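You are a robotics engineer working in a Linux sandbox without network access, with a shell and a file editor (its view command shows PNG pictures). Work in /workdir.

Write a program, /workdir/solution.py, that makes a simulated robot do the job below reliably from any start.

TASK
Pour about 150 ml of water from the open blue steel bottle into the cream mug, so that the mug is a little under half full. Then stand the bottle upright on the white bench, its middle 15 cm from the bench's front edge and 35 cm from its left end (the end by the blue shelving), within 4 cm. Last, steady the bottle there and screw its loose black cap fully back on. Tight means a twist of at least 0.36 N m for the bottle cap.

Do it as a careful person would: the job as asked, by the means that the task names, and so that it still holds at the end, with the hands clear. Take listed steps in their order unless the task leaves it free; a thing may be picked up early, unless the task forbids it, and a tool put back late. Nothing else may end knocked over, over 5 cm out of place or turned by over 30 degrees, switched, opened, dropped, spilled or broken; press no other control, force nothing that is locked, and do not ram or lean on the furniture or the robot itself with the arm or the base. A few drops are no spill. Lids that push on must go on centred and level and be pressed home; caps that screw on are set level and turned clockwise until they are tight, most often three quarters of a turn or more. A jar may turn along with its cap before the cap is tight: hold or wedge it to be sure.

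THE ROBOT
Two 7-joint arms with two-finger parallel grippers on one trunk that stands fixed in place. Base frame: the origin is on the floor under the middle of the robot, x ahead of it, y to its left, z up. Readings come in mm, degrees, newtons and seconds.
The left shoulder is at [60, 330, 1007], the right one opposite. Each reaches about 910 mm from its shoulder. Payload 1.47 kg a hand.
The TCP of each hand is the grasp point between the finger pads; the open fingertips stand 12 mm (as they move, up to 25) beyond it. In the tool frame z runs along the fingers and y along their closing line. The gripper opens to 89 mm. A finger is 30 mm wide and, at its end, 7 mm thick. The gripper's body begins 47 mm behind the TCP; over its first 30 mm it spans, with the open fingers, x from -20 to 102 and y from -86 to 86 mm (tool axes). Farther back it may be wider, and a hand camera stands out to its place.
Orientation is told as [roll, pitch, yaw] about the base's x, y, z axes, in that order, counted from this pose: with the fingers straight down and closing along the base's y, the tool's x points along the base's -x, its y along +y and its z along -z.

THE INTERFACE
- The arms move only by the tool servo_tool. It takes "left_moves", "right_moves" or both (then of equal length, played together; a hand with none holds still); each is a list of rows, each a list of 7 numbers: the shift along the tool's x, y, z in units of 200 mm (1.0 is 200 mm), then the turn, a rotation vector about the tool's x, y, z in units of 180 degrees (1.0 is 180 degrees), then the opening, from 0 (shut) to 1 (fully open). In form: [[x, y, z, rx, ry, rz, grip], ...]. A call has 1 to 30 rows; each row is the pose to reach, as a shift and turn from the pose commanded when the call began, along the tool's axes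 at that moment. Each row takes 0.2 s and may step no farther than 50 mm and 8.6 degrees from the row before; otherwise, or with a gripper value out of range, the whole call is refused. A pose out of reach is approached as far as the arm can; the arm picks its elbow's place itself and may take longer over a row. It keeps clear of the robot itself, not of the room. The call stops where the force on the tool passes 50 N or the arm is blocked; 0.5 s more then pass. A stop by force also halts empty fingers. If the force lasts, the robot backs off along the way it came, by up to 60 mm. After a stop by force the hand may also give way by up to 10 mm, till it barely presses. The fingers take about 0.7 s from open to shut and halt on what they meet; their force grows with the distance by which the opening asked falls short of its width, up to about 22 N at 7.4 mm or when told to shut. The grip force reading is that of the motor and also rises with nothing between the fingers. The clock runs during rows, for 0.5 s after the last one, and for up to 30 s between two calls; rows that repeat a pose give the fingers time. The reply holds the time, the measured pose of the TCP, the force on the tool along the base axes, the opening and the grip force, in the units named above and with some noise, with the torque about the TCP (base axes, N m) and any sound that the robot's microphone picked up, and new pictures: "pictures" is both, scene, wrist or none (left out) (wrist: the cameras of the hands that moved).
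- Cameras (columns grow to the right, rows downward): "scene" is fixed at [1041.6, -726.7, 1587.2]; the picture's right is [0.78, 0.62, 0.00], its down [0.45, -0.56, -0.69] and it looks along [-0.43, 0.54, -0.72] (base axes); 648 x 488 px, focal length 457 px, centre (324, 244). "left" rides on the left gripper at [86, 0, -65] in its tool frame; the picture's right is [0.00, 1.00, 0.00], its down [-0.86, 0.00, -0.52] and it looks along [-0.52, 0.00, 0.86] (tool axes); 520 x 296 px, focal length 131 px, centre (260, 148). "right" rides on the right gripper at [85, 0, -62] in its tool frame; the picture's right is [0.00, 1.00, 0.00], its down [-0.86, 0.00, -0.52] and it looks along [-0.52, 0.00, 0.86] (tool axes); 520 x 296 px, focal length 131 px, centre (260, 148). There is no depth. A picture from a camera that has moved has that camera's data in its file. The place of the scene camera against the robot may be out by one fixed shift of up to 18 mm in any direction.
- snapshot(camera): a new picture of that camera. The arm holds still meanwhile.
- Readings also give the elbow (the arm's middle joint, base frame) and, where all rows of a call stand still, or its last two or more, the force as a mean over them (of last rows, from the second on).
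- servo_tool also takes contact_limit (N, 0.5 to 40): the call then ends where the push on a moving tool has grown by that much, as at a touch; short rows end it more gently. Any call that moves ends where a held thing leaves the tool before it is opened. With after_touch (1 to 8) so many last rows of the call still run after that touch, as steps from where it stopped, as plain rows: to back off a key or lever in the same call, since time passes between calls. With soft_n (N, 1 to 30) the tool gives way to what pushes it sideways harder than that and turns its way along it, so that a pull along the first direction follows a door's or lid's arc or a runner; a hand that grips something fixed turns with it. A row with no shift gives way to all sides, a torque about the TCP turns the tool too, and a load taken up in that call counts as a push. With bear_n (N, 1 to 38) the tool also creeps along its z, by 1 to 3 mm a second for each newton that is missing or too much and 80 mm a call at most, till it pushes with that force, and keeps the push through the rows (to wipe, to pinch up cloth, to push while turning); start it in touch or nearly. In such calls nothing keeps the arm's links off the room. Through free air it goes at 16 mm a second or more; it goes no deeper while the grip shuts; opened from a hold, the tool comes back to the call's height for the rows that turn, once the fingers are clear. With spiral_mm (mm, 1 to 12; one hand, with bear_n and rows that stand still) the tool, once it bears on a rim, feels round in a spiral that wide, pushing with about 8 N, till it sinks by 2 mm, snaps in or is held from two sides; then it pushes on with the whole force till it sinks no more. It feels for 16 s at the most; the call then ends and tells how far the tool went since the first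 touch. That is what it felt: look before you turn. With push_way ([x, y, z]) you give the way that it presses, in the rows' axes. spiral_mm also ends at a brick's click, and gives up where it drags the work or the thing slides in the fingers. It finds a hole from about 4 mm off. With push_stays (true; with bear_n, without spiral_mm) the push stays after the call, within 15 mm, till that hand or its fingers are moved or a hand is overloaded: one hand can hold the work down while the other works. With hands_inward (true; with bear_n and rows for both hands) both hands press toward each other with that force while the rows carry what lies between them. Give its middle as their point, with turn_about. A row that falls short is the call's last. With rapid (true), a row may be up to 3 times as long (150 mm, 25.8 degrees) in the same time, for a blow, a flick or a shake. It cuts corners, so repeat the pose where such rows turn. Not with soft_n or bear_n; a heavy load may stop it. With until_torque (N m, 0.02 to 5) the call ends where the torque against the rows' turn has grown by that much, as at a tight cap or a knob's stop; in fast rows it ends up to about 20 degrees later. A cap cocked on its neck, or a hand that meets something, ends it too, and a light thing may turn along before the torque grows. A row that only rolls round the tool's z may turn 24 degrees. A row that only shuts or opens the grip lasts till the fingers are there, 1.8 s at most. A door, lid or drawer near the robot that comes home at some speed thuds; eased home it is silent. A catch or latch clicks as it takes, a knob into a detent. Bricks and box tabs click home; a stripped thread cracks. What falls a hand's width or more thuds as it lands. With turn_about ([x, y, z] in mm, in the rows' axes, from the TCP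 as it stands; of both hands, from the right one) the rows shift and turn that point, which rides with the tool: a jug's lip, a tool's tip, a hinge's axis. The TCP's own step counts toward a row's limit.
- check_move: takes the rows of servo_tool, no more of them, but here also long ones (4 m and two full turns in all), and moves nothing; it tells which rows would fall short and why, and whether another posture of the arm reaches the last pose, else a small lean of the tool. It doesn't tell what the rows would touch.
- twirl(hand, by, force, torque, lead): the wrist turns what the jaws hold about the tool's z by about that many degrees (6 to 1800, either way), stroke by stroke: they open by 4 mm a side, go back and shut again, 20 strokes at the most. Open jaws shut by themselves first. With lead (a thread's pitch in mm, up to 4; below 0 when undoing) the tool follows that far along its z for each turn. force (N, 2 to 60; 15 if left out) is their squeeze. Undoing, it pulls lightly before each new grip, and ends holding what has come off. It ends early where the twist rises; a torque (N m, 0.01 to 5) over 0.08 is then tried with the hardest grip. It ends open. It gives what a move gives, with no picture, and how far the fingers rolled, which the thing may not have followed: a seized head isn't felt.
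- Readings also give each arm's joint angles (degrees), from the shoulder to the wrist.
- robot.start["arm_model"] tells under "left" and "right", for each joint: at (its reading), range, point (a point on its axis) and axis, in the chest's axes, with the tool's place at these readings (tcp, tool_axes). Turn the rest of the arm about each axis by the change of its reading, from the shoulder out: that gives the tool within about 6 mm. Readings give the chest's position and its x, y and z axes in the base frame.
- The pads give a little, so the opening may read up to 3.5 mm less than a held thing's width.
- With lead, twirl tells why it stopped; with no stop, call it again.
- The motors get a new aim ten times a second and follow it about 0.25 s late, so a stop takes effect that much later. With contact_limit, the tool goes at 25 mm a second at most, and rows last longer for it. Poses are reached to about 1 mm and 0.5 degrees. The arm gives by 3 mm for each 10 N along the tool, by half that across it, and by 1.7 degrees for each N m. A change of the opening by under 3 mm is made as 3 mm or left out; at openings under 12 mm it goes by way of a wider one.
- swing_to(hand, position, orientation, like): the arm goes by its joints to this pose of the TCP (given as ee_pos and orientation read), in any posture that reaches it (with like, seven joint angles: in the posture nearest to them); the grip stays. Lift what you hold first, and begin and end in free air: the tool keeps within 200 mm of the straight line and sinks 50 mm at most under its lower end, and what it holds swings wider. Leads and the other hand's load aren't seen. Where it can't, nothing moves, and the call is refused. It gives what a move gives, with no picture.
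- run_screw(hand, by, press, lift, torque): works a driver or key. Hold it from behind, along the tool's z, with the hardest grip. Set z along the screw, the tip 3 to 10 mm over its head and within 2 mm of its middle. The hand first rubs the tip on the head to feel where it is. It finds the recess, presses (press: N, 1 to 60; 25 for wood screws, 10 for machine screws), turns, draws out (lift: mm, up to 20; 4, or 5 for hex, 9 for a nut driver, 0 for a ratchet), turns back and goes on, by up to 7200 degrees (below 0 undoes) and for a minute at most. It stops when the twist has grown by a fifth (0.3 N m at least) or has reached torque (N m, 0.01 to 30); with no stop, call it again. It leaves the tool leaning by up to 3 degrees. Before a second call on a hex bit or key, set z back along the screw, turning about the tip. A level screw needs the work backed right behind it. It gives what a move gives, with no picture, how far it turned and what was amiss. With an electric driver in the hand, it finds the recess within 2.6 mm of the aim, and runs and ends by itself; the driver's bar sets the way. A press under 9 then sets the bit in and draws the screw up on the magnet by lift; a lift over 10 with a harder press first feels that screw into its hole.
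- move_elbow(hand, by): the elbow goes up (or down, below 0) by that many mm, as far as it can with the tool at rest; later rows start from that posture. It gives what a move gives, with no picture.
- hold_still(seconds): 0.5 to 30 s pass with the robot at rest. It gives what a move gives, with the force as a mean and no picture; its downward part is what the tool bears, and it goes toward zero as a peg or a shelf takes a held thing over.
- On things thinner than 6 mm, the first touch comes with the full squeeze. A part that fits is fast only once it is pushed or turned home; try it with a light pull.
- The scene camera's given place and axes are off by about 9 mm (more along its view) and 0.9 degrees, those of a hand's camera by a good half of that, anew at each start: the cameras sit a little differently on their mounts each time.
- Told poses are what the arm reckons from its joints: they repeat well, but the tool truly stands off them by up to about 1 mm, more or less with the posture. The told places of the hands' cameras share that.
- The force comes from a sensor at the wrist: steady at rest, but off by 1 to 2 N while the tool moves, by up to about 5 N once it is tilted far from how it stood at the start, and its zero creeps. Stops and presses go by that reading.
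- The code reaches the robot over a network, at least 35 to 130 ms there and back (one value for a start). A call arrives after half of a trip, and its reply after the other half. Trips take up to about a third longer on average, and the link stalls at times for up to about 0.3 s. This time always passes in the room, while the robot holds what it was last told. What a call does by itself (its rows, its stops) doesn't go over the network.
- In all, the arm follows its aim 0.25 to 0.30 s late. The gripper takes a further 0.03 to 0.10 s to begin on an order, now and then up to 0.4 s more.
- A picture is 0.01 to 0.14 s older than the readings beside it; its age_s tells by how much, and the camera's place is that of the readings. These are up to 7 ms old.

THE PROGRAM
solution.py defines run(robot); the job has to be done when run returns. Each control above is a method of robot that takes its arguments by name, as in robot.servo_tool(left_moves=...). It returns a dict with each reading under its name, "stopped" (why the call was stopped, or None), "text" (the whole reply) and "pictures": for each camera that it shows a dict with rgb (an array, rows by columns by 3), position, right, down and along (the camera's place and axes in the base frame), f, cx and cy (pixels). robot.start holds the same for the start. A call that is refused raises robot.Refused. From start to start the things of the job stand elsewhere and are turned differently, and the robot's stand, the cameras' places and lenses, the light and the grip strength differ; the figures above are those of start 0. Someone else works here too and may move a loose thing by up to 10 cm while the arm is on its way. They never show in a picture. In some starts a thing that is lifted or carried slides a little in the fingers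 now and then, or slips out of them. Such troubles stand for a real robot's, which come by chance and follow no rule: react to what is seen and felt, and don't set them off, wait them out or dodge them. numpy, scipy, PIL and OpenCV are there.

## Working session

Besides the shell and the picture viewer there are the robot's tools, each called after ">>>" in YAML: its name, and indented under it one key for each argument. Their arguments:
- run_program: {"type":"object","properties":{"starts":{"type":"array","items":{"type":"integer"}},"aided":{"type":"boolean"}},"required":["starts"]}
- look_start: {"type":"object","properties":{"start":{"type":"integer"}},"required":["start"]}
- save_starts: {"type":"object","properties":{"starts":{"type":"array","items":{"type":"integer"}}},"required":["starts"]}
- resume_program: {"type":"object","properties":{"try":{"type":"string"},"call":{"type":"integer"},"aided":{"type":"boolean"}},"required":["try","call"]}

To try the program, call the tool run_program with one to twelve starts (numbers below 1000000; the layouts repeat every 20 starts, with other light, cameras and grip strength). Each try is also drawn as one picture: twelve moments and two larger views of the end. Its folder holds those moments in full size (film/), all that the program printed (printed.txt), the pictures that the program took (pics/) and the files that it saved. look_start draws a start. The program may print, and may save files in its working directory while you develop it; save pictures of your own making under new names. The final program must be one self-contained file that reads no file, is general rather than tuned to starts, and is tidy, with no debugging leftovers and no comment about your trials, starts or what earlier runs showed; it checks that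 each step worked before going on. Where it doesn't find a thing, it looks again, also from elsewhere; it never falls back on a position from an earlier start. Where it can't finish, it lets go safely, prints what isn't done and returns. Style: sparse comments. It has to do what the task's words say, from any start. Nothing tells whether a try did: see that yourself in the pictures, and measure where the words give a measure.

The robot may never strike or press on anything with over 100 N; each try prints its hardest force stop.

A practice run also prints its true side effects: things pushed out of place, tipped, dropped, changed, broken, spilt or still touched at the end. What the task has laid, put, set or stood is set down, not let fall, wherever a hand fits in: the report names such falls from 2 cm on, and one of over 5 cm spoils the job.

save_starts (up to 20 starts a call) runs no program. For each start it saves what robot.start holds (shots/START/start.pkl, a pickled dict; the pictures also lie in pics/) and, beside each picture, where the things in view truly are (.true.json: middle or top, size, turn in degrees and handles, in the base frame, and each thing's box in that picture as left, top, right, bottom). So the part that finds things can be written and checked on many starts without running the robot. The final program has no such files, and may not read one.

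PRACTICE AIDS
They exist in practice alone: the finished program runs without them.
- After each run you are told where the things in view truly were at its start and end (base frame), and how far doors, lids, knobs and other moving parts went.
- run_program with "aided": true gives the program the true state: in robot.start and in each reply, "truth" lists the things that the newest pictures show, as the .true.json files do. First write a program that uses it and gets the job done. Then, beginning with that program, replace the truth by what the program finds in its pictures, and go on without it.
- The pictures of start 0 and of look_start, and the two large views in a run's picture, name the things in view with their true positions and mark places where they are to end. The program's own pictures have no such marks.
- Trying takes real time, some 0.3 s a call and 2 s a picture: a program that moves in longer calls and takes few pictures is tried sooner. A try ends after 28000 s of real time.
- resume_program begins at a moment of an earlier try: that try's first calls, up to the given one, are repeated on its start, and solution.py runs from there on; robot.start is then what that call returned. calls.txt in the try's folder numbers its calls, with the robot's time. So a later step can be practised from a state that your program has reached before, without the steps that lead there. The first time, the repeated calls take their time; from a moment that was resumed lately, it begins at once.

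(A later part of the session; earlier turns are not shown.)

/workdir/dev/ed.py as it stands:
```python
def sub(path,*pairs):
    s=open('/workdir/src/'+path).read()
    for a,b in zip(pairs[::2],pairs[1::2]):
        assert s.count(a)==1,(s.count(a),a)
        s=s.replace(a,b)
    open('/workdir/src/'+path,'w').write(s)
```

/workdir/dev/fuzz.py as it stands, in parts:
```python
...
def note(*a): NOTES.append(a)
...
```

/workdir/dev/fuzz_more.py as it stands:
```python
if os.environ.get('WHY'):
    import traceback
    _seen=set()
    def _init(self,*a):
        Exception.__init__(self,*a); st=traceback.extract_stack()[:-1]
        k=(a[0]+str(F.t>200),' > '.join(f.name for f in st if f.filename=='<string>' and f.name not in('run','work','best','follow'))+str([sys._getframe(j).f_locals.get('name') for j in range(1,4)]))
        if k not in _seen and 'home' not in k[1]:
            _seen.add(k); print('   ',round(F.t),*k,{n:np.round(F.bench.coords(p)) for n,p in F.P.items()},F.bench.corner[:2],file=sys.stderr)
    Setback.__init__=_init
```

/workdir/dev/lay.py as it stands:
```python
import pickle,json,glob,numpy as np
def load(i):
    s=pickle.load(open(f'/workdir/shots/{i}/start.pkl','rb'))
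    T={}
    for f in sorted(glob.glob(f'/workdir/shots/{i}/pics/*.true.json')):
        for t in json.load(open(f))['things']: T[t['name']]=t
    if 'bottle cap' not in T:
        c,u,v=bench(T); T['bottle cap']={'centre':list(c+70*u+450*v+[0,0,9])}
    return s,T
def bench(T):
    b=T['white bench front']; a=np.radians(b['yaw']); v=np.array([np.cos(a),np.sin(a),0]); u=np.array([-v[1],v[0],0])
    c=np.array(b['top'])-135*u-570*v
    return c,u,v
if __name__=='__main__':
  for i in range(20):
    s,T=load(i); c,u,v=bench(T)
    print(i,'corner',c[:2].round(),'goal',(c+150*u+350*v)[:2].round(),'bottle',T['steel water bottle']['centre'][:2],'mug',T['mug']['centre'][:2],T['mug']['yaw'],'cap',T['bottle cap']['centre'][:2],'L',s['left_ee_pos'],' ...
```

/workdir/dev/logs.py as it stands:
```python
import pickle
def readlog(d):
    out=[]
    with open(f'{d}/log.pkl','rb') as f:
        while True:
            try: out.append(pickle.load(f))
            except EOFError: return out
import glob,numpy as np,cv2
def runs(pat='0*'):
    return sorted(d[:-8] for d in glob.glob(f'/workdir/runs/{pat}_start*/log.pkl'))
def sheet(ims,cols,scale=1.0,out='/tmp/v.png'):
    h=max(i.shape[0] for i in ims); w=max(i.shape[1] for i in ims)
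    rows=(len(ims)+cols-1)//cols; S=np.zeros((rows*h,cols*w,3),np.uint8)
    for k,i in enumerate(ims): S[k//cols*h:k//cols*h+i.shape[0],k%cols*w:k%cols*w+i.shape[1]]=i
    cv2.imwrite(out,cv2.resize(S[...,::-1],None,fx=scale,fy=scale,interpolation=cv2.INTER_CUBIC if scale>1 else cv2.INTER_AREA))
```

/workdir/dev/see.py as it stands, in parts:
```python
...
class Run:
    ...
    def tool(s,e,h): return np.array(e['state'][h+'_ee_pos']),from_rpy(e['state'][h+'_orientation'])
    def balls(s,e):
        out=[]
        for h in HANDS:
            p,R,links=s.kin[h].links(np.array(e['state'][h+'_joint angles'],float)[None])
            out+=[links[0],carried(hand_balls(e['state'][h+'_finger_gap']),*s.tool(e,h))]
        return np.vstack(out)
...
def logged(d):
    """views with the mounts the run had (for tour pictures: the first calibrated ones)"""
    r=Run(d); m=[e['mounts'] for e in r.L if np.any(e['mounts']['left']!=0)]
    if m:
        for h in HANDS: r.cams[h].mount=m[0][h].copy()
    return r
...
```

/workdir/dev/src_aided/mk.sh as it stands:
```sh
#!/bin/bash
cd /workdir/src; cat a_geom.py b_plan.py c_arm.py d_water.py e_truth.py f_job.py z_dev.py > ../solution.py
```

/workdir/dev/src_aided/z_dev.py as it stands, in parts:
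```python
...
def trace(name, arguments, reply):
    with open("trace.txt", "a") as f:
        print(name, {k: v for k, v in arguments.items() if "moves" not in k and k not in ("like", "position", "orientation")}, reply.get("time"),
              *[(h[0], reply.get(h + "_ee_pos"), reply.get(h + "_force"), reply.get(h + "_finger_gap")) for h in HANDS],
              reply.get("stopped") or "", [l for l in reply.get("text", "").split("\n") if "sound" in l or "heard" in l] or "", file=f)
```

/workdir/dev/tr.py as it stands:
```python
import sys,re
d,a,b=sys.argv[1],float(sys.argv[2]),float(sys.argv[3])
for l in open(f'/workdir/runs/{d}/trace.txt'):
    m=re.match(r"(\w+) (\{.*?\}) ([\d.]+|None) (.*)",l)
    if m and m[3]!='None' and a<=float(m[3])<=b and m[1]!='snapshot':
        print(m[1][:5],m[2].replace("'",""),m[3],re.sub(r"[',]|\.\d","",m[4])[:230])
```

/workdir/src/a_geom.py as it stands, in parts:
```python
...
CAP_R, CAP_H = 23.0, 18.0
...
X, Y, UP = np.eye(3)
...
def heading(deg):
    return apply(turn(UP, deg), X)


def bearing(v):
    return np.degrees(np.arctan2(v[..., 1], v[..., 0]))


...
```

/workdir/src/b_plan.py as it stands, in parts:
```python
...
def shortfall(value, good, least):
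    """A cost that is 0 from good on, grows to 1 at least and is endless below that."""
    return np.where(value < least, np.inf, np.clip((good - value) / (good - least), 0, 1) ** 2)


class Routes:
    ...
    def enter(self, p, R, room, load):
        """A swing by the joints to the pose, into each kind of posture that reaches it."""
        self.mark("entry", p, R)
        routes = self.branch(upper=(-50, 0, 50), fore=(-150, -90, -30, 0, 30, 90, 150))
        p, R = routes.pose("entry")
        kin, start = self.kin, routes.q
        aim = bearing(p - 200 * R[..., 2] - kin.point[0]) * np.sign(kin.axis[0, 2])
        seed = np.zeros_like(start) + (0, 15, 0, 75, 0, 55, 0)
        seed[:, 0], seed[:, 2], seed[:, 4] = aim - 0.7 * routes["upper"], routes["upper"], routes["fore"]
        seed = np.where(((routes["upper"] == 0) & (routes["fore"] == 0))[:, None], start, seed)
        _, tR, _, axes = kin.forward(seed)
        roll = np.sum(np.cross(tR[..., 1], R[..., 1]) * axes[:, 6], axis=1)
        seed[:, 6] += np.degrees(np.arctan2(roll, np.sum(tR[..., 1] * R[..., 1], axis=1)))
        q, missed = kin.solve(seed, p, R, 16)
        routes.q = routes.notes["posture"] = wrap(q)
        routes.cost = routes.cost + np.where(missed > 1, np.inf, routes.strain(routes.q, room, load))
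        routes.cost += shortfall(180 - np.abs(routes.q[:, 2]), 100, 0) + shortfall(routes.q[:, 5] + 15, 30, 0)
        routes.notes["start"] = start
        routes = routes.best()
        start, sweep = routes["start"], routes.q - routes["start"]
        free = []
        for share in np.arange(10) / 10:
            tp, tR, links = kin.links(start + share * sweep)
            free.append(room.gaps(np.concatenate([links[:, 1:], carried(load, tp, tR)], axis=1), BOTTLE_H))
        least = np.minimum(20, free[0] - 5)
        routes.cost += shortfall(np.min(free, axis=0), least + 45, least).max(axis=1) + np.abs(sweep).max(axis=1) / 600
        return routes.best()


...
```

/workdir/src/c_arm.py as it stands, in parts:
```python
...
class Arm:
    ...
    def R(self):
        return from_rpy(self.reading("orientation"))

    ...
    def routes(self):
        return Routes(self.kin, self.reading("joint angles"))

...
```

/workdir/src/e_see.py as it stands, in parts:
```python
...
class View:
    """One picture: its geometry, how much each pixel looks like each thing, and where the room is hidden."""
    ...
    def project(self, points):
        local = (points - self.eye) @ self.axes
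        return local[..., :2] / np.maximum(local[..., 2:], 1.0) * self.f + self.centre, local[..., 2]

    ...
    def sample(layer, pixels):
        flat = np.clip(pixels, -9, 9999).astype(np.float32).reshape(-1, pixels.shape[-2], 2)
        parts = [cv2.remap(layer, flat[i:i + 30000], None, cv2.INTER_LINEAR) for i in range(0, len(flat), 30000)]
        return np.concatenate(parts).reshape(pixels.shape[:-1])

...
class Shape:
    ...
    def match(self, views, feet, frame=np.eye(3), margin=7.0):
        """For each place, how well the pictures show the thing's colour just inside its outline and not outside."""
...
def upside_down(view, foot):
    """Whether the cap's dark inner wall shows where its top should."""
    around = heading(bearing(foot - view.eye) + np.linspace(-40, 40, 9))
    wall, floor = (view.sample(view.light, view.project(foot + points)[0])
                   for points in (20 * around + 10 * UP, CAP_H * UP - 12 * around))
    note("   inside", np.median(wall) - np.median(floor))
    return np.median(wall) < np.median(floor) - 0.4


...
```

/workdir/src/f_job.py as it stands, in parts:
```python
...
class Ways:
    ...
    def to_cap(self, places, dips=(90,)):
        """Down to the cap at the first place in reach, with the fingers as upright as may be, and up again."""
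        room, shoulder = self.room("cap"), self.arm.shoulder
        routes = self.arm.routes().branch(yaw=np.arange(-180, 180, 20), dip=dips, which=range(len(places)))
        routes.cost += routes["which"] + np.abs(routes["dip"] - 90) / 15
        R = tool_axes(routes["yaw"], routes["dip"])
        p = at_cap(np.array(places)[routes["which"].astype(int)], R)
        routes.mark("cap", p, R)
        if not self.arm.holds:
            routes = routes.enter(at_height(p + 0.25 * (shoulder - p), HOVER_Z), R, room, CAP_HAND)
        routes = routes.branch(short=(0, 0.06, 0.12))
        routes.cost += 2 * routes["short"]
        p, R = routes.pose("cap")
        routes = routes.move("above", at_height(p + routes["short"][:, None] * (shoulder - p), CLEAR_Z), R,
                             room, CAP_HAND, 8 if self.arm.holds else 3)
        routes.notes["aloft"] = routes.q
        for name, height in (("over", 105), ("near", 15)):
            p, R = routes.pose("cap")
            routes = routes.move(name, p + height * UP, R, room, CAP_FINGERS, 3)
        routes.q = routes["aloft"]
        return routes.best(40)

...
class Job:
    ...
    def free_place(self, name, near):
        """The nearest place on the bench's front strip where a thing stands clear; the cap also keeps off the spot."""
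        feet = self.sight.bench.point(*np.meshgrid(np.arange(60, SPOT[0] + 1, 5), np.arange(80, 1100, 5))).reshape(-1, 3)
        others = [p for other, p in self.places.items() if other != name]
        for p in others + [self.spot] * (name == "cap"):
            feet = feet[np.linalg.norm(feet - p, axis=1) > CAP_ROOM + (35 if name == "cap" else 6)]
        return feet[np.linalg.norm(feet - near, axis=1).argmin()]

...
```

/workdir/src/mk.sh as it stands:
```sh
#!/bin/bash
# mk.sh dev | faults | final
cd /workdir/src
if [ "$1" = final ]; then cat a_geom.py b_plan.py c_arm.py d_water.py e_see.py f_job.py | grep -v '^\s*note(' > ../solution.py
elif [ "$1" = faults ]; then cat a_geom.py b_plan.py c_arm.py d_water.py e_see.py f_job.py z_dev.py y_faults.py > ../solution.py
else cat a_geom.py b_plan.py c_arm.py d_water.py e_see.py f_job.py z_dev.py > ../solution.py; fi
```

>>> run_program:
  starts: [3004,3007,3001,3013,3014,3010,3018,3009]
  aided: true

```text
start 3004: the program ran to its end; ended at 213 s after 158 calls; force stops 0; side effects: none; picture: runs/025_start3004/film.png
truly, at the start (base frame, mm): steel water bottle middle [775.0, -38.0, 866.0], turned -87.0 degrees; mug middle [677.0, -182.0, 807.0], turned 96.0 degrees; white bench front top [685.0, -70.0, 760.0], turned -90.0 degrees
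truly, at the end (base frame, mm): steel water bottle middle [775.0, -38.0, 866.0], turned -87.0 degrees; mug middle [677.0, -182.0, 807.0], turned 96.0 degrees; white bench front top [685.0, -70.0, 760.0], turned -90.0 degrees; boot tongue middle [914.0, -333.0, 868.0], turned to -0.0 degrees (shut 0.0, open 75.0)
truly, parts that move: detector switch slides from 0 (shut) to 16 (open) mm: 0 at the start, 0 to 0 on the way, 0 at the end; boot tongue turns from 0 (shut) to 75 (open) degrees: -0 at the start, -0 to -0 on the way, -0 at the end
setback the left arm was stopped: stopped in row 14 (left hand): the held thing left the tool; the commanded pose is now the measured one
True 208

start 3007: the program ran to its end; ended at 275 s after 190 calls; force stops 0; side effects: none; picture: runs/025_start3007/film.png
truly, at the start (base frame, mm): steel water bottle middle [592.0, -77.0, 866.0], turned -163.0 degrees; mug middle [756.0, 98.0, 807.0], turned 71.0 degrees; white bench front top [685.0, 30.0, 760.0], turned -90.0 degrees
truly, at the end (base frame, mm): steel water bottle middle [592.0, -77.0, 866.0], turned -163.0 degrees; mug middle [756.0, 98.0, 807.0], turned 71.0 degrees; white bench front top [685.0, 30.0, 760.0], turned -90.0 degrees; bottle cap middle [609.0, -227.0, 769.0], turned 166.0 degrees
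truly, parts that move: detector switch slides from 0 (shut) to 16 (open) mm: 0 at the start, 0 to 0 on the way, 0 at the end; boot tongue turns from 0 (shut) to 75 (open) degrees: -0 at the start, -0 to -0 on the way, -0 at the end; count key slides from 0 (shut) to 6 (open) mm: -0 at the start, -0 to -0 on the way, -0 at the end; zero key slides from 0 (shut) to 6 (open) mm: -0 at the start, -0 to -0 on the way, -0 at the end
moved the cap lay upside down
True 121
setback the right arm was stopped: stopped in row 8 (right hand): the held thing left the tool; the commanded pose is now the measured one
False 201
setback the right arm was stopped: stopped in row 4 (right hand): the held thing left the tool; the commanded pose is now the measured one
True 272

start 3001: the program ran to its end; ended at 248 s after 143 calls; force stops 0; side effects: none; picture: runs/025_start3001/film.png
truly, at the start (base frame, mm): steel water bottle middle [618.0, -125.0, 866.0], turned -135.0 degrees; mug middle [681.0, -431.0, 807.0], turned -3.0 degrees; white bench front top [635.0, -70.0, 760.0], turned -90.0 degrees; bottle cap middle [570.0, 50.0, 769.0], turned -90.0 degrees
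truly, at the end (base frame, mm): steel water bottle middle [618.0, -125.0, 866.0], turned -135.0 degrees; mug middle [681.0, -431.0, 807.0], turned -3.0 degrees; white bench front top [635.0, -70.0, 760.0], turned -90.0 degrees; bottle cap middle [565.0, 27.0, 769.0], turned 91.0 degrees
truly, parts that move: boot tongue turns from 0 (shut) to 75 (open) degrees: -0 at the start, -0 to -0 on the way, -0 at the end; detector switch slides from 0 (shut) to 16 (open) mm: 0 at the start, 0 to 0 on the way, 0 at the end
moved the cap lay upside down
True 124
False 174
moved the cap lay upside down
True 248

start 3013: the program ran to its end; ended at 259 s after 165 calls; force stops 0; side effects: none; picture: runs/025_start3013/film.png
truly, at the start (base frame, mm): steel water bottle middle [633.0, -191.0, 866.0], turned -10.0 degrees; mug middle [509.0, -178.0, 807.0], turned -4.0 degrees; white bench front top [585.0, -70.0, 760.0], turned -90.0 degrees
truly, at the end (base frame, mm): steel water bottle middle [633.0, -191.0, 866.0], turned -10.0 degrees; mug middle [509.0, -178.0, 807.0], turned -4.0 degrees; white bench front top [585.0, -70.0, 760.0], turned -90.0 degrees; bottle cap middle [517.0, 276.0, 769.0], turned 118.0 degrees; sponge middle [758.0, 290.0, 776.0]; nail brush middle [755.0, 150.0, 777.0], turned -66.0 degrees
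truly, parts that move: detector switch slides from 0 (shut) to 16 (open) mm: 0 at the start, 0 to 0 on the way, 0 at the end; boot tongue turns from 0 (shut) to 75 (open) degrees: -0 at the start, -0 to -0 on the way, -0 at the end
moved the cap lay upside down
True 116
setback the right arm was stopped: stopped in row 6 (right hand): the held thing left the tool; the commanded pose is now the measured one
False 184
moved the cap lay upside down
True 259

start 3014: the program ran to its end; ended at 209 s after 119 calls; force stops 0; side effects: none; picture: runs/025_start3014/film.png
truly, at the start (base frame, mm): steel water bottle middle [575.0, 231.0, 866.0], turned -155.0 degrees; mug middle [613.0, -12.0, 807.0], turned 31.0 degrees; white bench front top [635.0, -20.0, 760.0], turned -90.0 degrees; bottle cap middle [570.0, 100.0, 769.0], turned -90.0 degrees
truly, at the end (base frame, mm): steel water bottle middle [575.0, 231.0, 866.0], turned -155.0 degrees; mug middle [655.0, 27.0, 807.0], turned 30.0 degrees; white bench front top [635.0, -20.0, 760.0], turned -90.0 degrees; bottle cap middle [646.0, 366.0, 769.0], turned -9.0 degrees; sponge middle [808.0, 340.0, 776.0]; nail brush middle [805.0, 200.0, 777.0], turned -66.0 degrees
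truly, parts that move: detector switch slides from 0 (shut) to 16 (open) mm: 0 at the start, 0 to 0 on the way, 0 at the end; boot tongue turns from 0 (shut) to 75 (open) degrees: -0 at the start, -0 to -0 on the way, -0 at the end; count key slides from 0 (shut) to 6 (open) mm: -0 at the start, -0 to -0 on the way, -0 at the end
moved the cap lay upside down
True 130
moved the mug has moved
False 134
moved the cap lay upside down
True 209

start 3010: the program ran to its end; ended at 238 s after 140 calls; force stops 0; side effects: none; picture: runs/025_start3010/film.png
truly, at the start (base frame, mm): steel water bottle middle [638.0, -61.0, 866.0], turned -3.0 degrees; mug middle [644.0, -201.0, 807.0], turned 168.0 degrees; white bench front top [635.0, 30.0, 760.0], turned -90.0 degrees; bottle cap middle [570.0, 150.0, 769.0], turned -90.0 degrees
truly, at the end (base frame, mm): steel water bottle middle [638.0, -61.0, 866.0], turned -3.0 degrees; mug middle [644.0, -201.0, 807.0], turned 168.0 degrees; white bench front top [635.0, 30.0, 760.0], turned -90.0 degrees; bottle cap middle [566.0, 376.0, 769.0], turned 70.0 degrees; sponge middle [808.0, 390.0, 776.0]; nail brush middle [805.0, 250.0, 777.0], turned -66.0 degrees
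truly, parts that move: detector switch slides from 0 (shut) to 16 (open) mm: 0 at the start, 0 to 0 on the way, 0 at the end; boot tongue turns from 0 (shut) to 75 (open) degrees: -0 at the start, -0 to -0 on the way, -0 at the end
moved the cap lay upside down
True 122
False 166
moved the cap lay upside down
True 238

start 3018: the program ran to its end; ended at 227 s after 132 calls; force stops 0; side effects: none; picture: runs/025_start3018/film.png
truly, at the start (base frame, mm): steel water bottle middle [608.0, -182.0, 866.0], turned -126.0 degrees; mug middle [707.0, -307.0, 807.0], turned -2.0 degrees; white bench front top [685.0, -70.0, 760.0], turned -90.0 degrees
truly, at the end (base frame, mm): steel water bottle middle [608.0, -182.0, 866.0], turned -126.0 degrees; mug middle [707.0, -307.0, 807.0], turned -2.0 degrees; white bench front top [685.0, -70.0, 760.0], turned -90.0 degrees; bottle cap middle [616.0, 274.0, 769.0], turned 91.0 degrees
truly, parts that move: detector switch slides from 0 (shut) to 16 (open) mm: 0 at the start, 0 to 0 on the way, 0 at the end; boot tongue turns from 0 (shut) to 75 (open) degrees: -0 at the start, -0 to -0 on the way, -0 at the end
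moved the cap lay upside down
True 114
False 157
moved the cap lay upside down
True 227

start 3009: the program ran to its end; ended at 254 s after 142 calls; force stops 0; side effects: none; picture: runs/025_start3009/film.png
truly, at the start (base frame, mm): steel water bottle middle [720.0, -141.0, 866.0], turned 74.0 degrees; mug middle [688.0, -435.0, 807.0], turned -142.0 degrees; white bench front top [635.0, -20.0, 760.0], turned -90.0 degrees
truly, at the end (base frame, mm): steel water bottle middle [720.0, -141.0, 866.0], turned 74.0 degrees; mug middle [688.0, -435.0, 807.0], turned -142.0 degrees; white bench front top [635.0, -20.0, 760.0], turned -90.0 degrees; bottle cap middle [565.0, 77.0, 769.0], turned 51.0 degrees
truly, parts that move: boot tongue turns from 0 (shut) to 75 (open) degrees: -0 at the start, -0 to -0 on the way, -0 at the end; detector switch slides from 0 (shut) to 16 (open) mm: 0 at the start, 0 to 0 on the way, 0 at the end
moved the cap lay upside down
True 124
False 176
moved the cap lay upside down
True 254
```

```bash
cd /workdir/dev; cat > /tmp/a.py <<'E'
import sys,re,glob; sys.path.insert(0,'/workdir/dev')
from see import *
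for d in runs('02[235]'):
    g={'l':None,'r':None}; n=0
    for l in open(d+'/trace.txt'):
        m=re.match(r"(\w+) (\{.*?\}) ([\d.]+) (\('l'.*?\)) (\('r'.*?\))(.*)",l)
        if not m: continue
        t=float(m[3])
        for h,p,f,gap in (eval(m[4]),eval(m[5])):
            if p is None: continue
            if 44<gap<47:
                if g[h] is None: g[h]=[t,0,np.array(p)]; n+=1
            if g[h]:
                g[h][1]+=np.linalg.norm(g[h][2]-p); dz=p[2]-g[h][2][2]; g[h][2]=np.array(p)
                if 'left the tool' in m[6] and gap<44: print(d[-13:],'grip',n,h,'after %.1f s'%(t-g[h][0]),'path %.0f'%g[h][1],np.round(p),'dz %.0f'%dz,gap,m[6][-25:].strip())
                if not 44<gap<47: g[h]=None
for d in runs('025'):
  r=logged(d); 
  for name in ('bottle cap','mug'):
   last=None; seq=[]
   for i,e in enumerate(r.L):
    T=[t for t in e['truth'] if t['name']==name]
    if T and (name=='mug' or T[0]['centre'][2]<790) and (T[0]['centre'],T[0].get('tilt'))!=last: last=(T[0]['centre'],T[0].get('tilt')); seq.append((round(e['state']['time']),*[int(x) for x in last[0][:2]],last[1]))
   if len(seq)>1 or name!='mug': print(r.name,name,seq)
E
python3 /tmp/a.py; python3 tr.py 025_start3014 120 136 | cut -c1-150;  cat ../runs/025*/notes.txt | grep swung | awk '$2>12 || $3>40' | cut -c1-140
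```

```text
022_start3007 grip 2 l after 3.7 s path 238 [ 614.  447. 1024.] dz 207 0.3 sured one ['heard: thud']
022_start3008 grip 1 l after 7.4 s path 582 [ 502.  435. 1098.] dz 72 5.9 sured one ['heard: thud']
023_start3004 grip 1 l after 31.4 s path 2095 [616. 277. 892.] dz -132 11.5 sured one ['heard: thud']
023_start3007 grip 3 l after 11.4 s path 678 [616. 366. 896.] dz -129 6.9 sured one ['heard: thud']
023_start3016 grip 6 r after 13.4 s path 707 [ 600. -139.  876.] dz -20 0.0 is now the measured one
025_start3004 grip 1 l after 7.8 s path 304 [ 628.   14. 1079.] dz 55 0.0 sured one ['heard: thud']
025_start3007 grip 3 r after 9.9 s path 423 [ 609. -228.  842.] dz -50 2.1 is now the measured one
025_start3007 grip 4 r after 4.2 s path 192 [ 608. -228.  980.] dz 88 0.0 sured one ['heard: thud']
025_start3013 grip 3 r after 4.4 s path 227 [ 517.   24. 1013.] dz 122 0.0 sured one ['heard: thud']
025_start3001 bottle cap [(4, 570, 50, 0), (134, 565, 26, 180), (178, 566, 275, 180)]
025_start3004 bottle cap [(8, 620, 50, 0), (84, 716, -28, 90)]
025_start3007 bottle cap [(6, 620, 150, 0), (124, 609, -228, 180), (193, 609, -229, 180), (265, 609, -227, 0)]
025_start3009 bottle cap [(6, 570, 100, 0), (135, 565, 77, 180), (180, 564, 327, 180)]
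025_start3010 bottle cap [(2, 570, 150, 0), (126, 567, 125, 180), (170, 566, 125, 180)]
025_start3013 bottle cap [(8, 520, 50, 0), (120, 516, 25, 180), (157, 517, 25, 180)]
025_start3014 bottle cap [(7, 570, 100, 0), (134, 560, -168, 180)]
025_start3014 mug [(2, 613, -12, 0), (67, 655, 27, 0)]
025_start3018 bottle cap [(6, 620, 50, 0), (118, 611, -30, 180), (160, 615, 25, 180)]
servo {contact_limit: 3} 122.8 (l [360 449 1176] [0 -0 0] 66) (r [559 -167 787] [0 0 0] 45) stopped in row 12 (right hand): the force on the tool chan
servo {} 124.1 (l [360 449 1176] [0 0 0] 66) (r [559 -167 787] [0 0 0] 67)  
servo {} 125.8 (l [360 449 1176] [0 -0 0] 66) (r [559 -168 891] [0 0 0] 66)  
servo {} 127.7 (l [360 449 1176] [0 0 0] 66) (r [558 -169 1024] [0 -0 -0] 66)  
servo {} 128.6 (l [360 449 1176] [0 -0 0] 66) (r [558 -168 1025] [0 0 -0] 67)  
servo {} 130.1 (l [360 449 1176] [0 -0 0] 66) (r [516 -183 1099] [0 0 0] 66)  
servo {} 132.1 (l [360 449 1176] [0 -0 0] 66) (r [516 -183 1100] [0 0 -0] 66)  
swing {hand: right} 133.4 (l [360 449 1176] [0 -0 -0] 66) (r [434 -208 1100] [0 0 -0] 66)  
servo {} 134.3 (l [360 449 1176] [0 -0 -0] 66) (r [434 -209 1100] [-0 0 -0] 66)  
   swung 16 79 1 2 [94.0, -73.0, -60.0, 108.0, -22.0, 82.0, -3.0] [86.0, -58.0, -65.0, 109.0, -6.0, 78.0, -16.0]
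   swung 27 82 2 2 [114.0, -88.0, -80.0, 114.0, -4.0, 43.0, 13.0] [112.0, -71.0, -86.0, 113.0, 23.0, 45.0, -6.0]
   swung 13 65 2 2 [95.0, -71.0, -34.0, 99.0, -50.0, 136.0, -49.0] [82.0, -62.0, -39.0, 101.0, -44.0, 126.0, -58.0]
   swung 15 74 2 2 [87.0, -66.0, -38.0, 100.0, -47.0, 130.0, -9.0] [72.0, -56.0, -41.0, 102.0, -39.0, 119.0, -20.0]
   swung 112 314 2 2 [121.0, -82.0, -84.0, 101.0, 6.0, 48.0, -55.0] [18.0, 30.0, -31.0, 95.0, 98.0, 106.0, -91.0]
   swung 16 81 1 2 [95.0, -73.0, -60.0, 108.0, -23.0, 82.0, -2.0] [86.0, -58.0, -65.0, 109.0, -6.0, 78.0, -16.0]
   swung 26 80 2 2 [114.0, -89.0, -80.0, 114.0, -5.0, 42.0, 13.0] [112.0, -72.0, -85.0, 114.0, 21.0, 45.0, -4.0]
   swung 14 70 2 2 [86.0, -65.0, -38.0, 100.0, -46.0, 129.0, -10.0] [72.0, -55.0, -41.0, 102.0, -38.0, 119.0, -21.0]
   swung 14 71 1 2 [93.0, -72.0, -60.0, 108.0, -22.0, 80.0, -4.0] [85.0, -59.0, -65.0, 109.0, -7.0, 77.0, -15.0]
   swung 25 76 2 2 [114.0, -89.0, -80.0, 114.0, -5.0, 42.0, 13.0] [112.0, -73.0, -85.0, 114.0, 20.0, 44.0, -4.0]
   swung 15 73 2 2 [87.0, -66.0, -38.0, 100.0, -46.0, 129.0, -10.0] [72.0, -56.0, -41.0, 102.0, -39.0, 119.0, -21.0]
   swung 27 104 2 3 [92.0, -63.0, -69.0, 103.0, 1.0, 67.0, 6.0] [84.0, -41.0, -78.0, 101.0, 28.0, 72.0, -12.0]
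```

```bash
cd /workdir/dev; cat > u1.py <<'E'
from see import *
out={}
for d in runs('02[1235]')+runs('019'):
  r=logged(d)
  for e in [e for e in r.L if e['tag']=='take_cap']:
    h,p=list(e['pictures'].items())[0]; tp,R=r.tool(e,h)
    if 'cap' not in e['places'] or not 810<tp[2]<840 or R[2,2]>-0.98: continue
    v=View(p,r.cams[h],r.balls(e),(tp,R)); foot=e['places']['cap']; T=[t for t in e['truth'] if t['name']=='bottle cap']
    around = heading(bearing(foot - v.eye) + np.linspace(-40, 40, 9))
    S=lambda pts: v.sample(v.light, v.project(foot + pts)[0])
    m=[np.median(S(20*around+10*UP)-S(CAP_H*UP-12*around)), np.median(S(20*around+9*UP)-S(13*around+3*UP)), np.median(S(20*around+7*UP)-S(16*around+3*UP)),np.median(S(20*around+9*UP)-S(8*around+3*UP))]
    out.setdefault((T[0].get('tilt',0)>90 if T else False),[]).append(m)
for k,v in out.items(): print(k,len(v)); print(np.round(np.percentile(v,(0,5,50,95,100),axis=0),2).T)
E
python3 u1.py; grep -h "^take\|^steady\|^cap" ../runs/021*/notes.txt | sed 's/.*\[//; s/\].*//' | awk '{printf "%d ", $2}'
```

```text
False 58
[[-0.27 -0.16  0.04  0.49  0.69]
 [-0.12 -0.08  0.01  0.21  0.29]
 [-0.1  -0.08  0.01  0.11  0.15]
 [-0.14 -0.09  0.02  0.35  0.6 ]]
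True 14
[[-2.09 -1.93 -1.7  -0.26 -0.18]
 [-1.89 -1.72 -1.47 -0.36 -0.35]
 [-1.36 -1.35 -1.28 -0.27 -0.2 ]
 [-1.99 -1.85 -1.65 -0.33 -0.3 ]]
1 42 -10 49 25 -1 52 11 -14 51 67 -31 38 9 -14 51 22 -18 58 8 -19 53 25 -1 44 41 -14 52 9 -12 51 1 -10 54 25 -1 44 
```

```bash
cd /workdir/dev; cat > u2.py <<'E'
from see import *
A=[]
for d in runs('02[1235]')+runs('019'):
  r=logged(d)
  for e in [e for e in r.L if e['tag']=='take_cap']:
    h,p=list(e['pictures'].items())[0]; tp,R=r.tool(e,h)
    if 'cap' not in e['places'] or not 810<tp[2]<840 or R[2,2]>-0.98: continue
    v=View(p,r.cams[h],r.balls(e),(tp,R)); foot=e['places']['cap']; T=[t for t in e['truth'] if t['name']=='bottle cap']
    around = heading(bearing(foot - v.eye) + np.linspace(-40, 40, 9))
    S=lambda pts: v.sample(v.light, v.project(foot + pts)[0])
    m=np.median(S(20*around+9*UP)-S(13*around+3*UP)); inv=T[0].get('tilt',0)>90 if T else False
    px,dd=v.project(foot+9*UP); im=cv2.getRectSubPix(((v.raw/255.)**0.5*255).astype(np.uint8),(56,56),tuple(px.tolist())); im=cv2.resize(im,(168,168),interpolation=cv2.INTER_CUBIC)
    for pts,c in ((20*around+9*UP,(255,0,0)),(13*around+3*UP,(0,255,0))):
        for q in v.project(foot+pts)[0][::4]: cv2.circle(im,tuple(((q-px)*3+83.5).round().astype(int).tolist()),1,c,-1)
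    cv2.putText(im,f"{d[-13:-10]} {d[-4:]} {m:.2f}",(2,12),0,0.45,(255,0,0),1); A.append((inv,m,im))
I=sorted([a for a in A if a[0]],key=lambda a:-a[1])[:6]; U=sorted([a for a in A if not a[0]],key=lambda a:a[1])
sheet([a[2] for a in I+U[:3]+U[-3:]],6)
E
python3 u2.py
```

```text
(no output)
```

View /tmp/v.png

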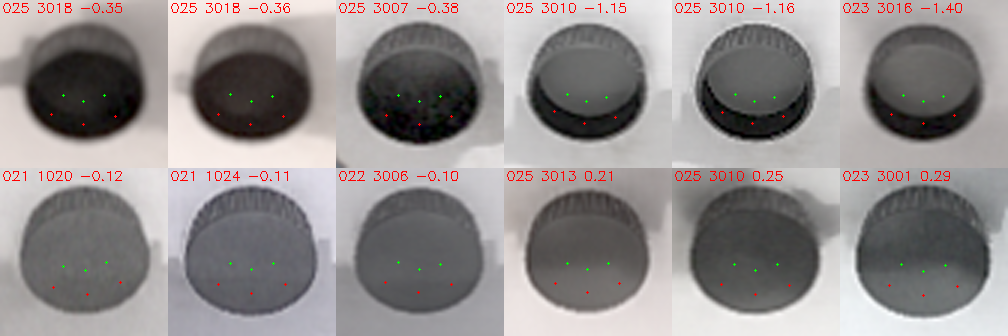

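```bash
cd /workdir/dev; sed -i 's/^    m=\[.*/    w=np.median(S(20*around+8*UP)); s=np.median(S(9*UP-22*around)); f=np.median(S(13*around+3*UP)); m=[w-s,w-max(s,f),w]/' u1.py; python3 u1.py
```

```text
False 58
[[-0.64 -0.17  0.37  1.07  1.16]
 [-0.64 -0.17 -0.01  0.19  0.29]
 [-2.27 -1.85 -1.37 -0.96 -0.83]]
True 14
[[-1.55 -1.47 -1.33 -1.01 -0.97]
 [-1.68 -1.63 -1.52 -1.33 -1.32]
 [-3.02 -3.02 -2.93 -2.78 -2.77]]
```

```bash
cd /workdir; PYTHONPATH=/workdir/dev python3 - <<'E'
from ed import sub
sub('e_see.py','''    wall, floor = (view.sample(view.light, view.project(foot + points)[0])
                   for points in (20 * around + 10 * UP, CAP_H * UP - 12 * around))
    note("   inside", np.median(wall) - np.median(floor))
    return np.median(wall) < np.median(floor) - 0.4
''','''    wall, floor, side = (np.median(view.sample(view.light, view.project(foot + radius * around + z * UP)[0]))
                         for radius, z in ((20, 8), (13, 3), (-22, 9)))
    note("   inside", wall, floor, side)
    return wall < -2.3 and wall < max(floor, side) - 0.9
''')
sub('b_plan.py','''        routes.cost += shortfall(180 - np.abs(routes.q[:, 2]), 100, 0) + shortfall(routes.q[:, 5] + 15, 30, 0)
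''','''        _, lean, twist, _, _, wrist, _ = routes.q.T
        routes.cost += shortfall(82 - np.abs(lean), 24, 0) + shortfall(180 - np.abs(twist), 100, 0)
        routes.cost += shortfall(wrist + 15, 30, 0)
''')
E
cd dev; export OMP_NUM_THREADS=1; unset WHY; (timeout 570 python3 fuzz.py flip,late,bottle 0 20 > /tmp/f0.txt 2>&1 & timeout 570 python3 fuzz.py drop,mug 100 125 > /tmp/f1.txt 2>&1; wait); cat /tmp/f0.txt /tmp/f1.txt | awk '{print $1,$2}' | sort | uniq -c; cat /tmp/f0.txt /tmp/f1.txt | grep  "^BAD\|gap (-\|Error\|way\|short" | cut -c1-250; grep flip /tmp/f0.txt | sed 's/.*\[//' | tr '\n' ' '
```

```text
      2 BAD drop
      1 BAD mug
     20 ok bottle
     23 ok drop
     20 ok flip
     20 ok late
     24 ok mug
ok  flip 6 [] ml 148 t 370 gap (8, 'bottle', 345) cpu 8 {'the right arm fell short': 1} [0.9, 0.9, 0.6]
BAD drop 105 [('cap', [233.0, 337.0]), 1] ml 149 t 494 gap (15, 'mug', 87) cpu 12 {'the left arm was stopped: left the tool': 1, 'neither arm has a safe way': 6} [1.1, 0.9, 0.3]
BAD drop 107 [('cap', [57.0, 442.0]), -1] ml 149 t 779 gap (15, 'mug', 83) cpu 34 {'the left arm was stopped: left the tool': 1, 'the right arm fell short': 2, 'neither arm has a safe way': 6} [0.5, 1.2, 1.0, 0.1, 0.1, 0.1, 0.1, 0.1, 0.1]
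ok  drop 111 [('cap', [36.0, 451.0]), -1] ml 148 t 425 gap (8, 'bottle', 400) cpu 12 {'the left arm was stopped: left the tool': 1, 'the right arm fell short': 1} [0.5, 0.8, 0.5, 2.0]
ok  drop 123 [('cap', [72.0, 439.0]), -1] ml 148 t 465 gap (8, 'bottle', 440) cpu 14 {'the left arm was stopped: left the tool': 1, 'the right arm fell short': 1} [0.5, 0.7, 0.6, 0.1, 0.7]
BAD mug 107 [('mug', [126.0, 521.0])] ml 149 t 604 gap (15, 'mug', 90) cpu 31 {'neither arm has a safe way': 6} [0.5, 0.9, 2.8, 0.1, 0.1, 0.1, 0.1, 0.1]
0.5, 0.9, 0.5] 0.5, 0.6, 0.7] 0.5, 0.7, 0.5] 0.5, 0.7, 0.5] 1.0, 1.2, 1.0] 1.1, 0.9, 0.2, 0.7] 0.9, 0.9, 0.6] 0.5, 1.2, 1.1] 0.5, 0.7, 0.5] 1.0, 0.5, 0.6] 0.4, 0.7, 0.6] 0.5, 0.8, 0.5] 0.5, 0.7, 0.5] 1.7, 0.7, 1.0] 0.6, 0.7, 1.9] 0.5, 0.8, 0.5] 0.9, 0.8, 0.6] 0.9, 0.7, 0.5] 0.4, 1.1, 1.1] 0.4, 0.7, 0.5] 
```

```bash
cd /workdir/dev; export OMP_NUM_THREADS=1 WHY=1; (for a in "flip 6 7" "drop 107 108" ; do python3 fuzz.py $a; done > /tmp/f0.txt 2>&1 & for a in "drop 111 112" "mug 107 108" "drop 105 106"; do python3 fuzz.py $a; done > /tmp/f1.txt 2>&1; wait); cat /tmp/f0.txt /tmp/f1.txt | grep "True\|^BAD\|^ok" | sed 's/array//g; s/there is no safe way for the armTrue//; s/choose_arm > plan_of//' | grep -v "neither" | cut -c1-200
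```

```text
    216 the right arm fell shortTrue fetch_cap > take_cap > put_cap_down > move[None, None, 'above'] {'bottle': ([150., 350.]), 'cap': ([122., 574.]), 'mug': ([166., 719.])} [500. 500.]
    287  fetch_cap >  > to_neck > move[None, None, 'look'] {'bottle': ([150., 350.]), 'cap': ([ 60., 540.]), 'mug': ([166., 719.])} [500. 500.]
ok  flip 6 [] ml 148 t 370 gap (8, 'bottle', 345) cpu 8 {'the right arm fell short': 1} [0.9, 0.9, 0.6]
    229  fetch_cap >  > to_cap > move[None, None, 'over'] {'bottle': ([150., 350.]), 'cap': ([ 57., 442.]), 'mug': ([200., 520.])} [550. 600.]
    287 the right arm fell shortTrue fetch_cap > take_cap > put_cap_down > move[None, None, 'over'] {'bottle': ([150., 350.]), 'cap': ([104., 661.]), 'mug': ([200., 520.])} [550. 600.]
    291 the right arm fell shortTrue empty_hands > lift_cap > rise > move[None, None, None] {'bottle': ([150., 350.]), 'cap': ([136., 749.]), 'mug': ([200., 520.])} [550. 600.]
    354  fetch_cap >  > to_neck > move[None, None, 'look'] {'bottle': ([150., 350.]), 'cap': ([ 60., 755.]), 'mug': ([200., 520.])} [550. 600.]
    228  fetch_cap >  > to_neck > move[None, None, 'look'] {'bottle': ([150., 350.]), 'cap': ([ 36., 451.]), 'mug': ([220., 769.])} [500. 550.]
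    283 the right arm fell shortTrue fetch_cap > take_cap > put_cap_down > move[None, None, 'above'] {'bottle': ([150., 350.]), 'cap': ([101., 601.]), 'mug': ([220., 769.])} [500. 550.]
ok  drop 111 [('cap', [36.0, 451.0]), -1] ml 148 t 425 gap (8, 'bottle', 400) cpu 11 {'the left arm was stopped: left the tool': 1, 'the right arm fell short': 1} [0.5, 0.8, 0.5, 2.0]
    226  fetch_cap >  > to_steady > to_bottle > move[None, None, 'grasp'] {'bottle': ([150., 350.]), 'cap': ([ 65., 225.]), 'mug': ([126., 521.])} [550. 600.]
    226  fetch_cap >  > to_cap > enter[None, None, None] {'bottle': ([150., 350.]), 'cap': ([ 65., 225.]), 'mug': ([126., 521.])} [550. 600.]
    263  fetch_cap > shift_cap > choose_arm > <lambda> > to_cap > move[None, None, 'over'] {'bottle': ([150., 350.]), 'cap': ([ 65., 225.]), 'mug': ([126., 521.])} [550. 600.]
    275  shift_cap > choose_arm > <lambda> > to_cap > move[None, None, 'near'] {'bottle': ([110., 350.]), 'cap': ([233., 337.]), 'mug': ([ 55., 688.])} [550. 550.]
    275  shift_cap > choose_arm > <lambda> > to_cap > move[None, None, 'over'] {'bottle': ([110., 350.]), 'cap': ([233., 337.]), 'mug': ([ 55., 688.])} [550. 550.]
```

```bash
cd /workdir; PYTHONPATH=/workdir/dev python3 - <<'E'
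from ed import sub
sub('f_job.py','''CAP_ROOM + (35 if name == "cap" else 6)''','''CAP_ROOM + (14 if name == "cap" else 6)''',
'''8 if self.arm.holds else 3''','''14 if self.arm.holds else 3''')
E
cd dev; export OMP_NUM_THREADS=1; unset WHY; (timeout 570 python3 fuzz.py flip 0 20 > /tmp/f0.txt 2>&1 & timeout 570 python3 fuzz.py drop 106 124 > /tmp/f1.txt 2>&1; wait); cat /tmp/f0.txt /tmp/f1.txt | awk '{print $1,$2}' | sort | uniq -c; cat /tmp/f0.txt /tmp/f1.txt | grep  "^BAD\|gap (-\|Error\|way\|short" | cut -c1-250; cd ..; src/mk.sh dev; python3 -c "import solution"
```

```text
      1 AssertionError 
      1 BAD flip
      2 File "/workdir/dev/fuzz.py",
      9 File "<string>",
      1 Traceback (most
      1 ^^^^^^^^^^^^^^^^^^^^^^^^^^^^^^^^^^^^^^^^^^^^^^^^^^^^^^^^^^^^ 
      1 assert np.linalg.norm(d[:,:3],axis=1).max()<=0.25
     18 ok drop
     19 ok flip
      1 with contextlib.redirect_stdout(out):
      1 ~~~^^^ 
AssertionError
BAD flip 6 [] ml 148 t 216 gap (15, 'mug', 82) cpu 6  [0.9, 0.9]
ok  drop 114 [('cap', [44.0, 438.0]), -1] ml 148 t 371 gap (-1, 'mug', 288) cpu 10 {'the left arm was stopped: left the tool': 1, 'the cap lay upside down': 1} [0.6, 0.7, 0.6, 0.7]
```

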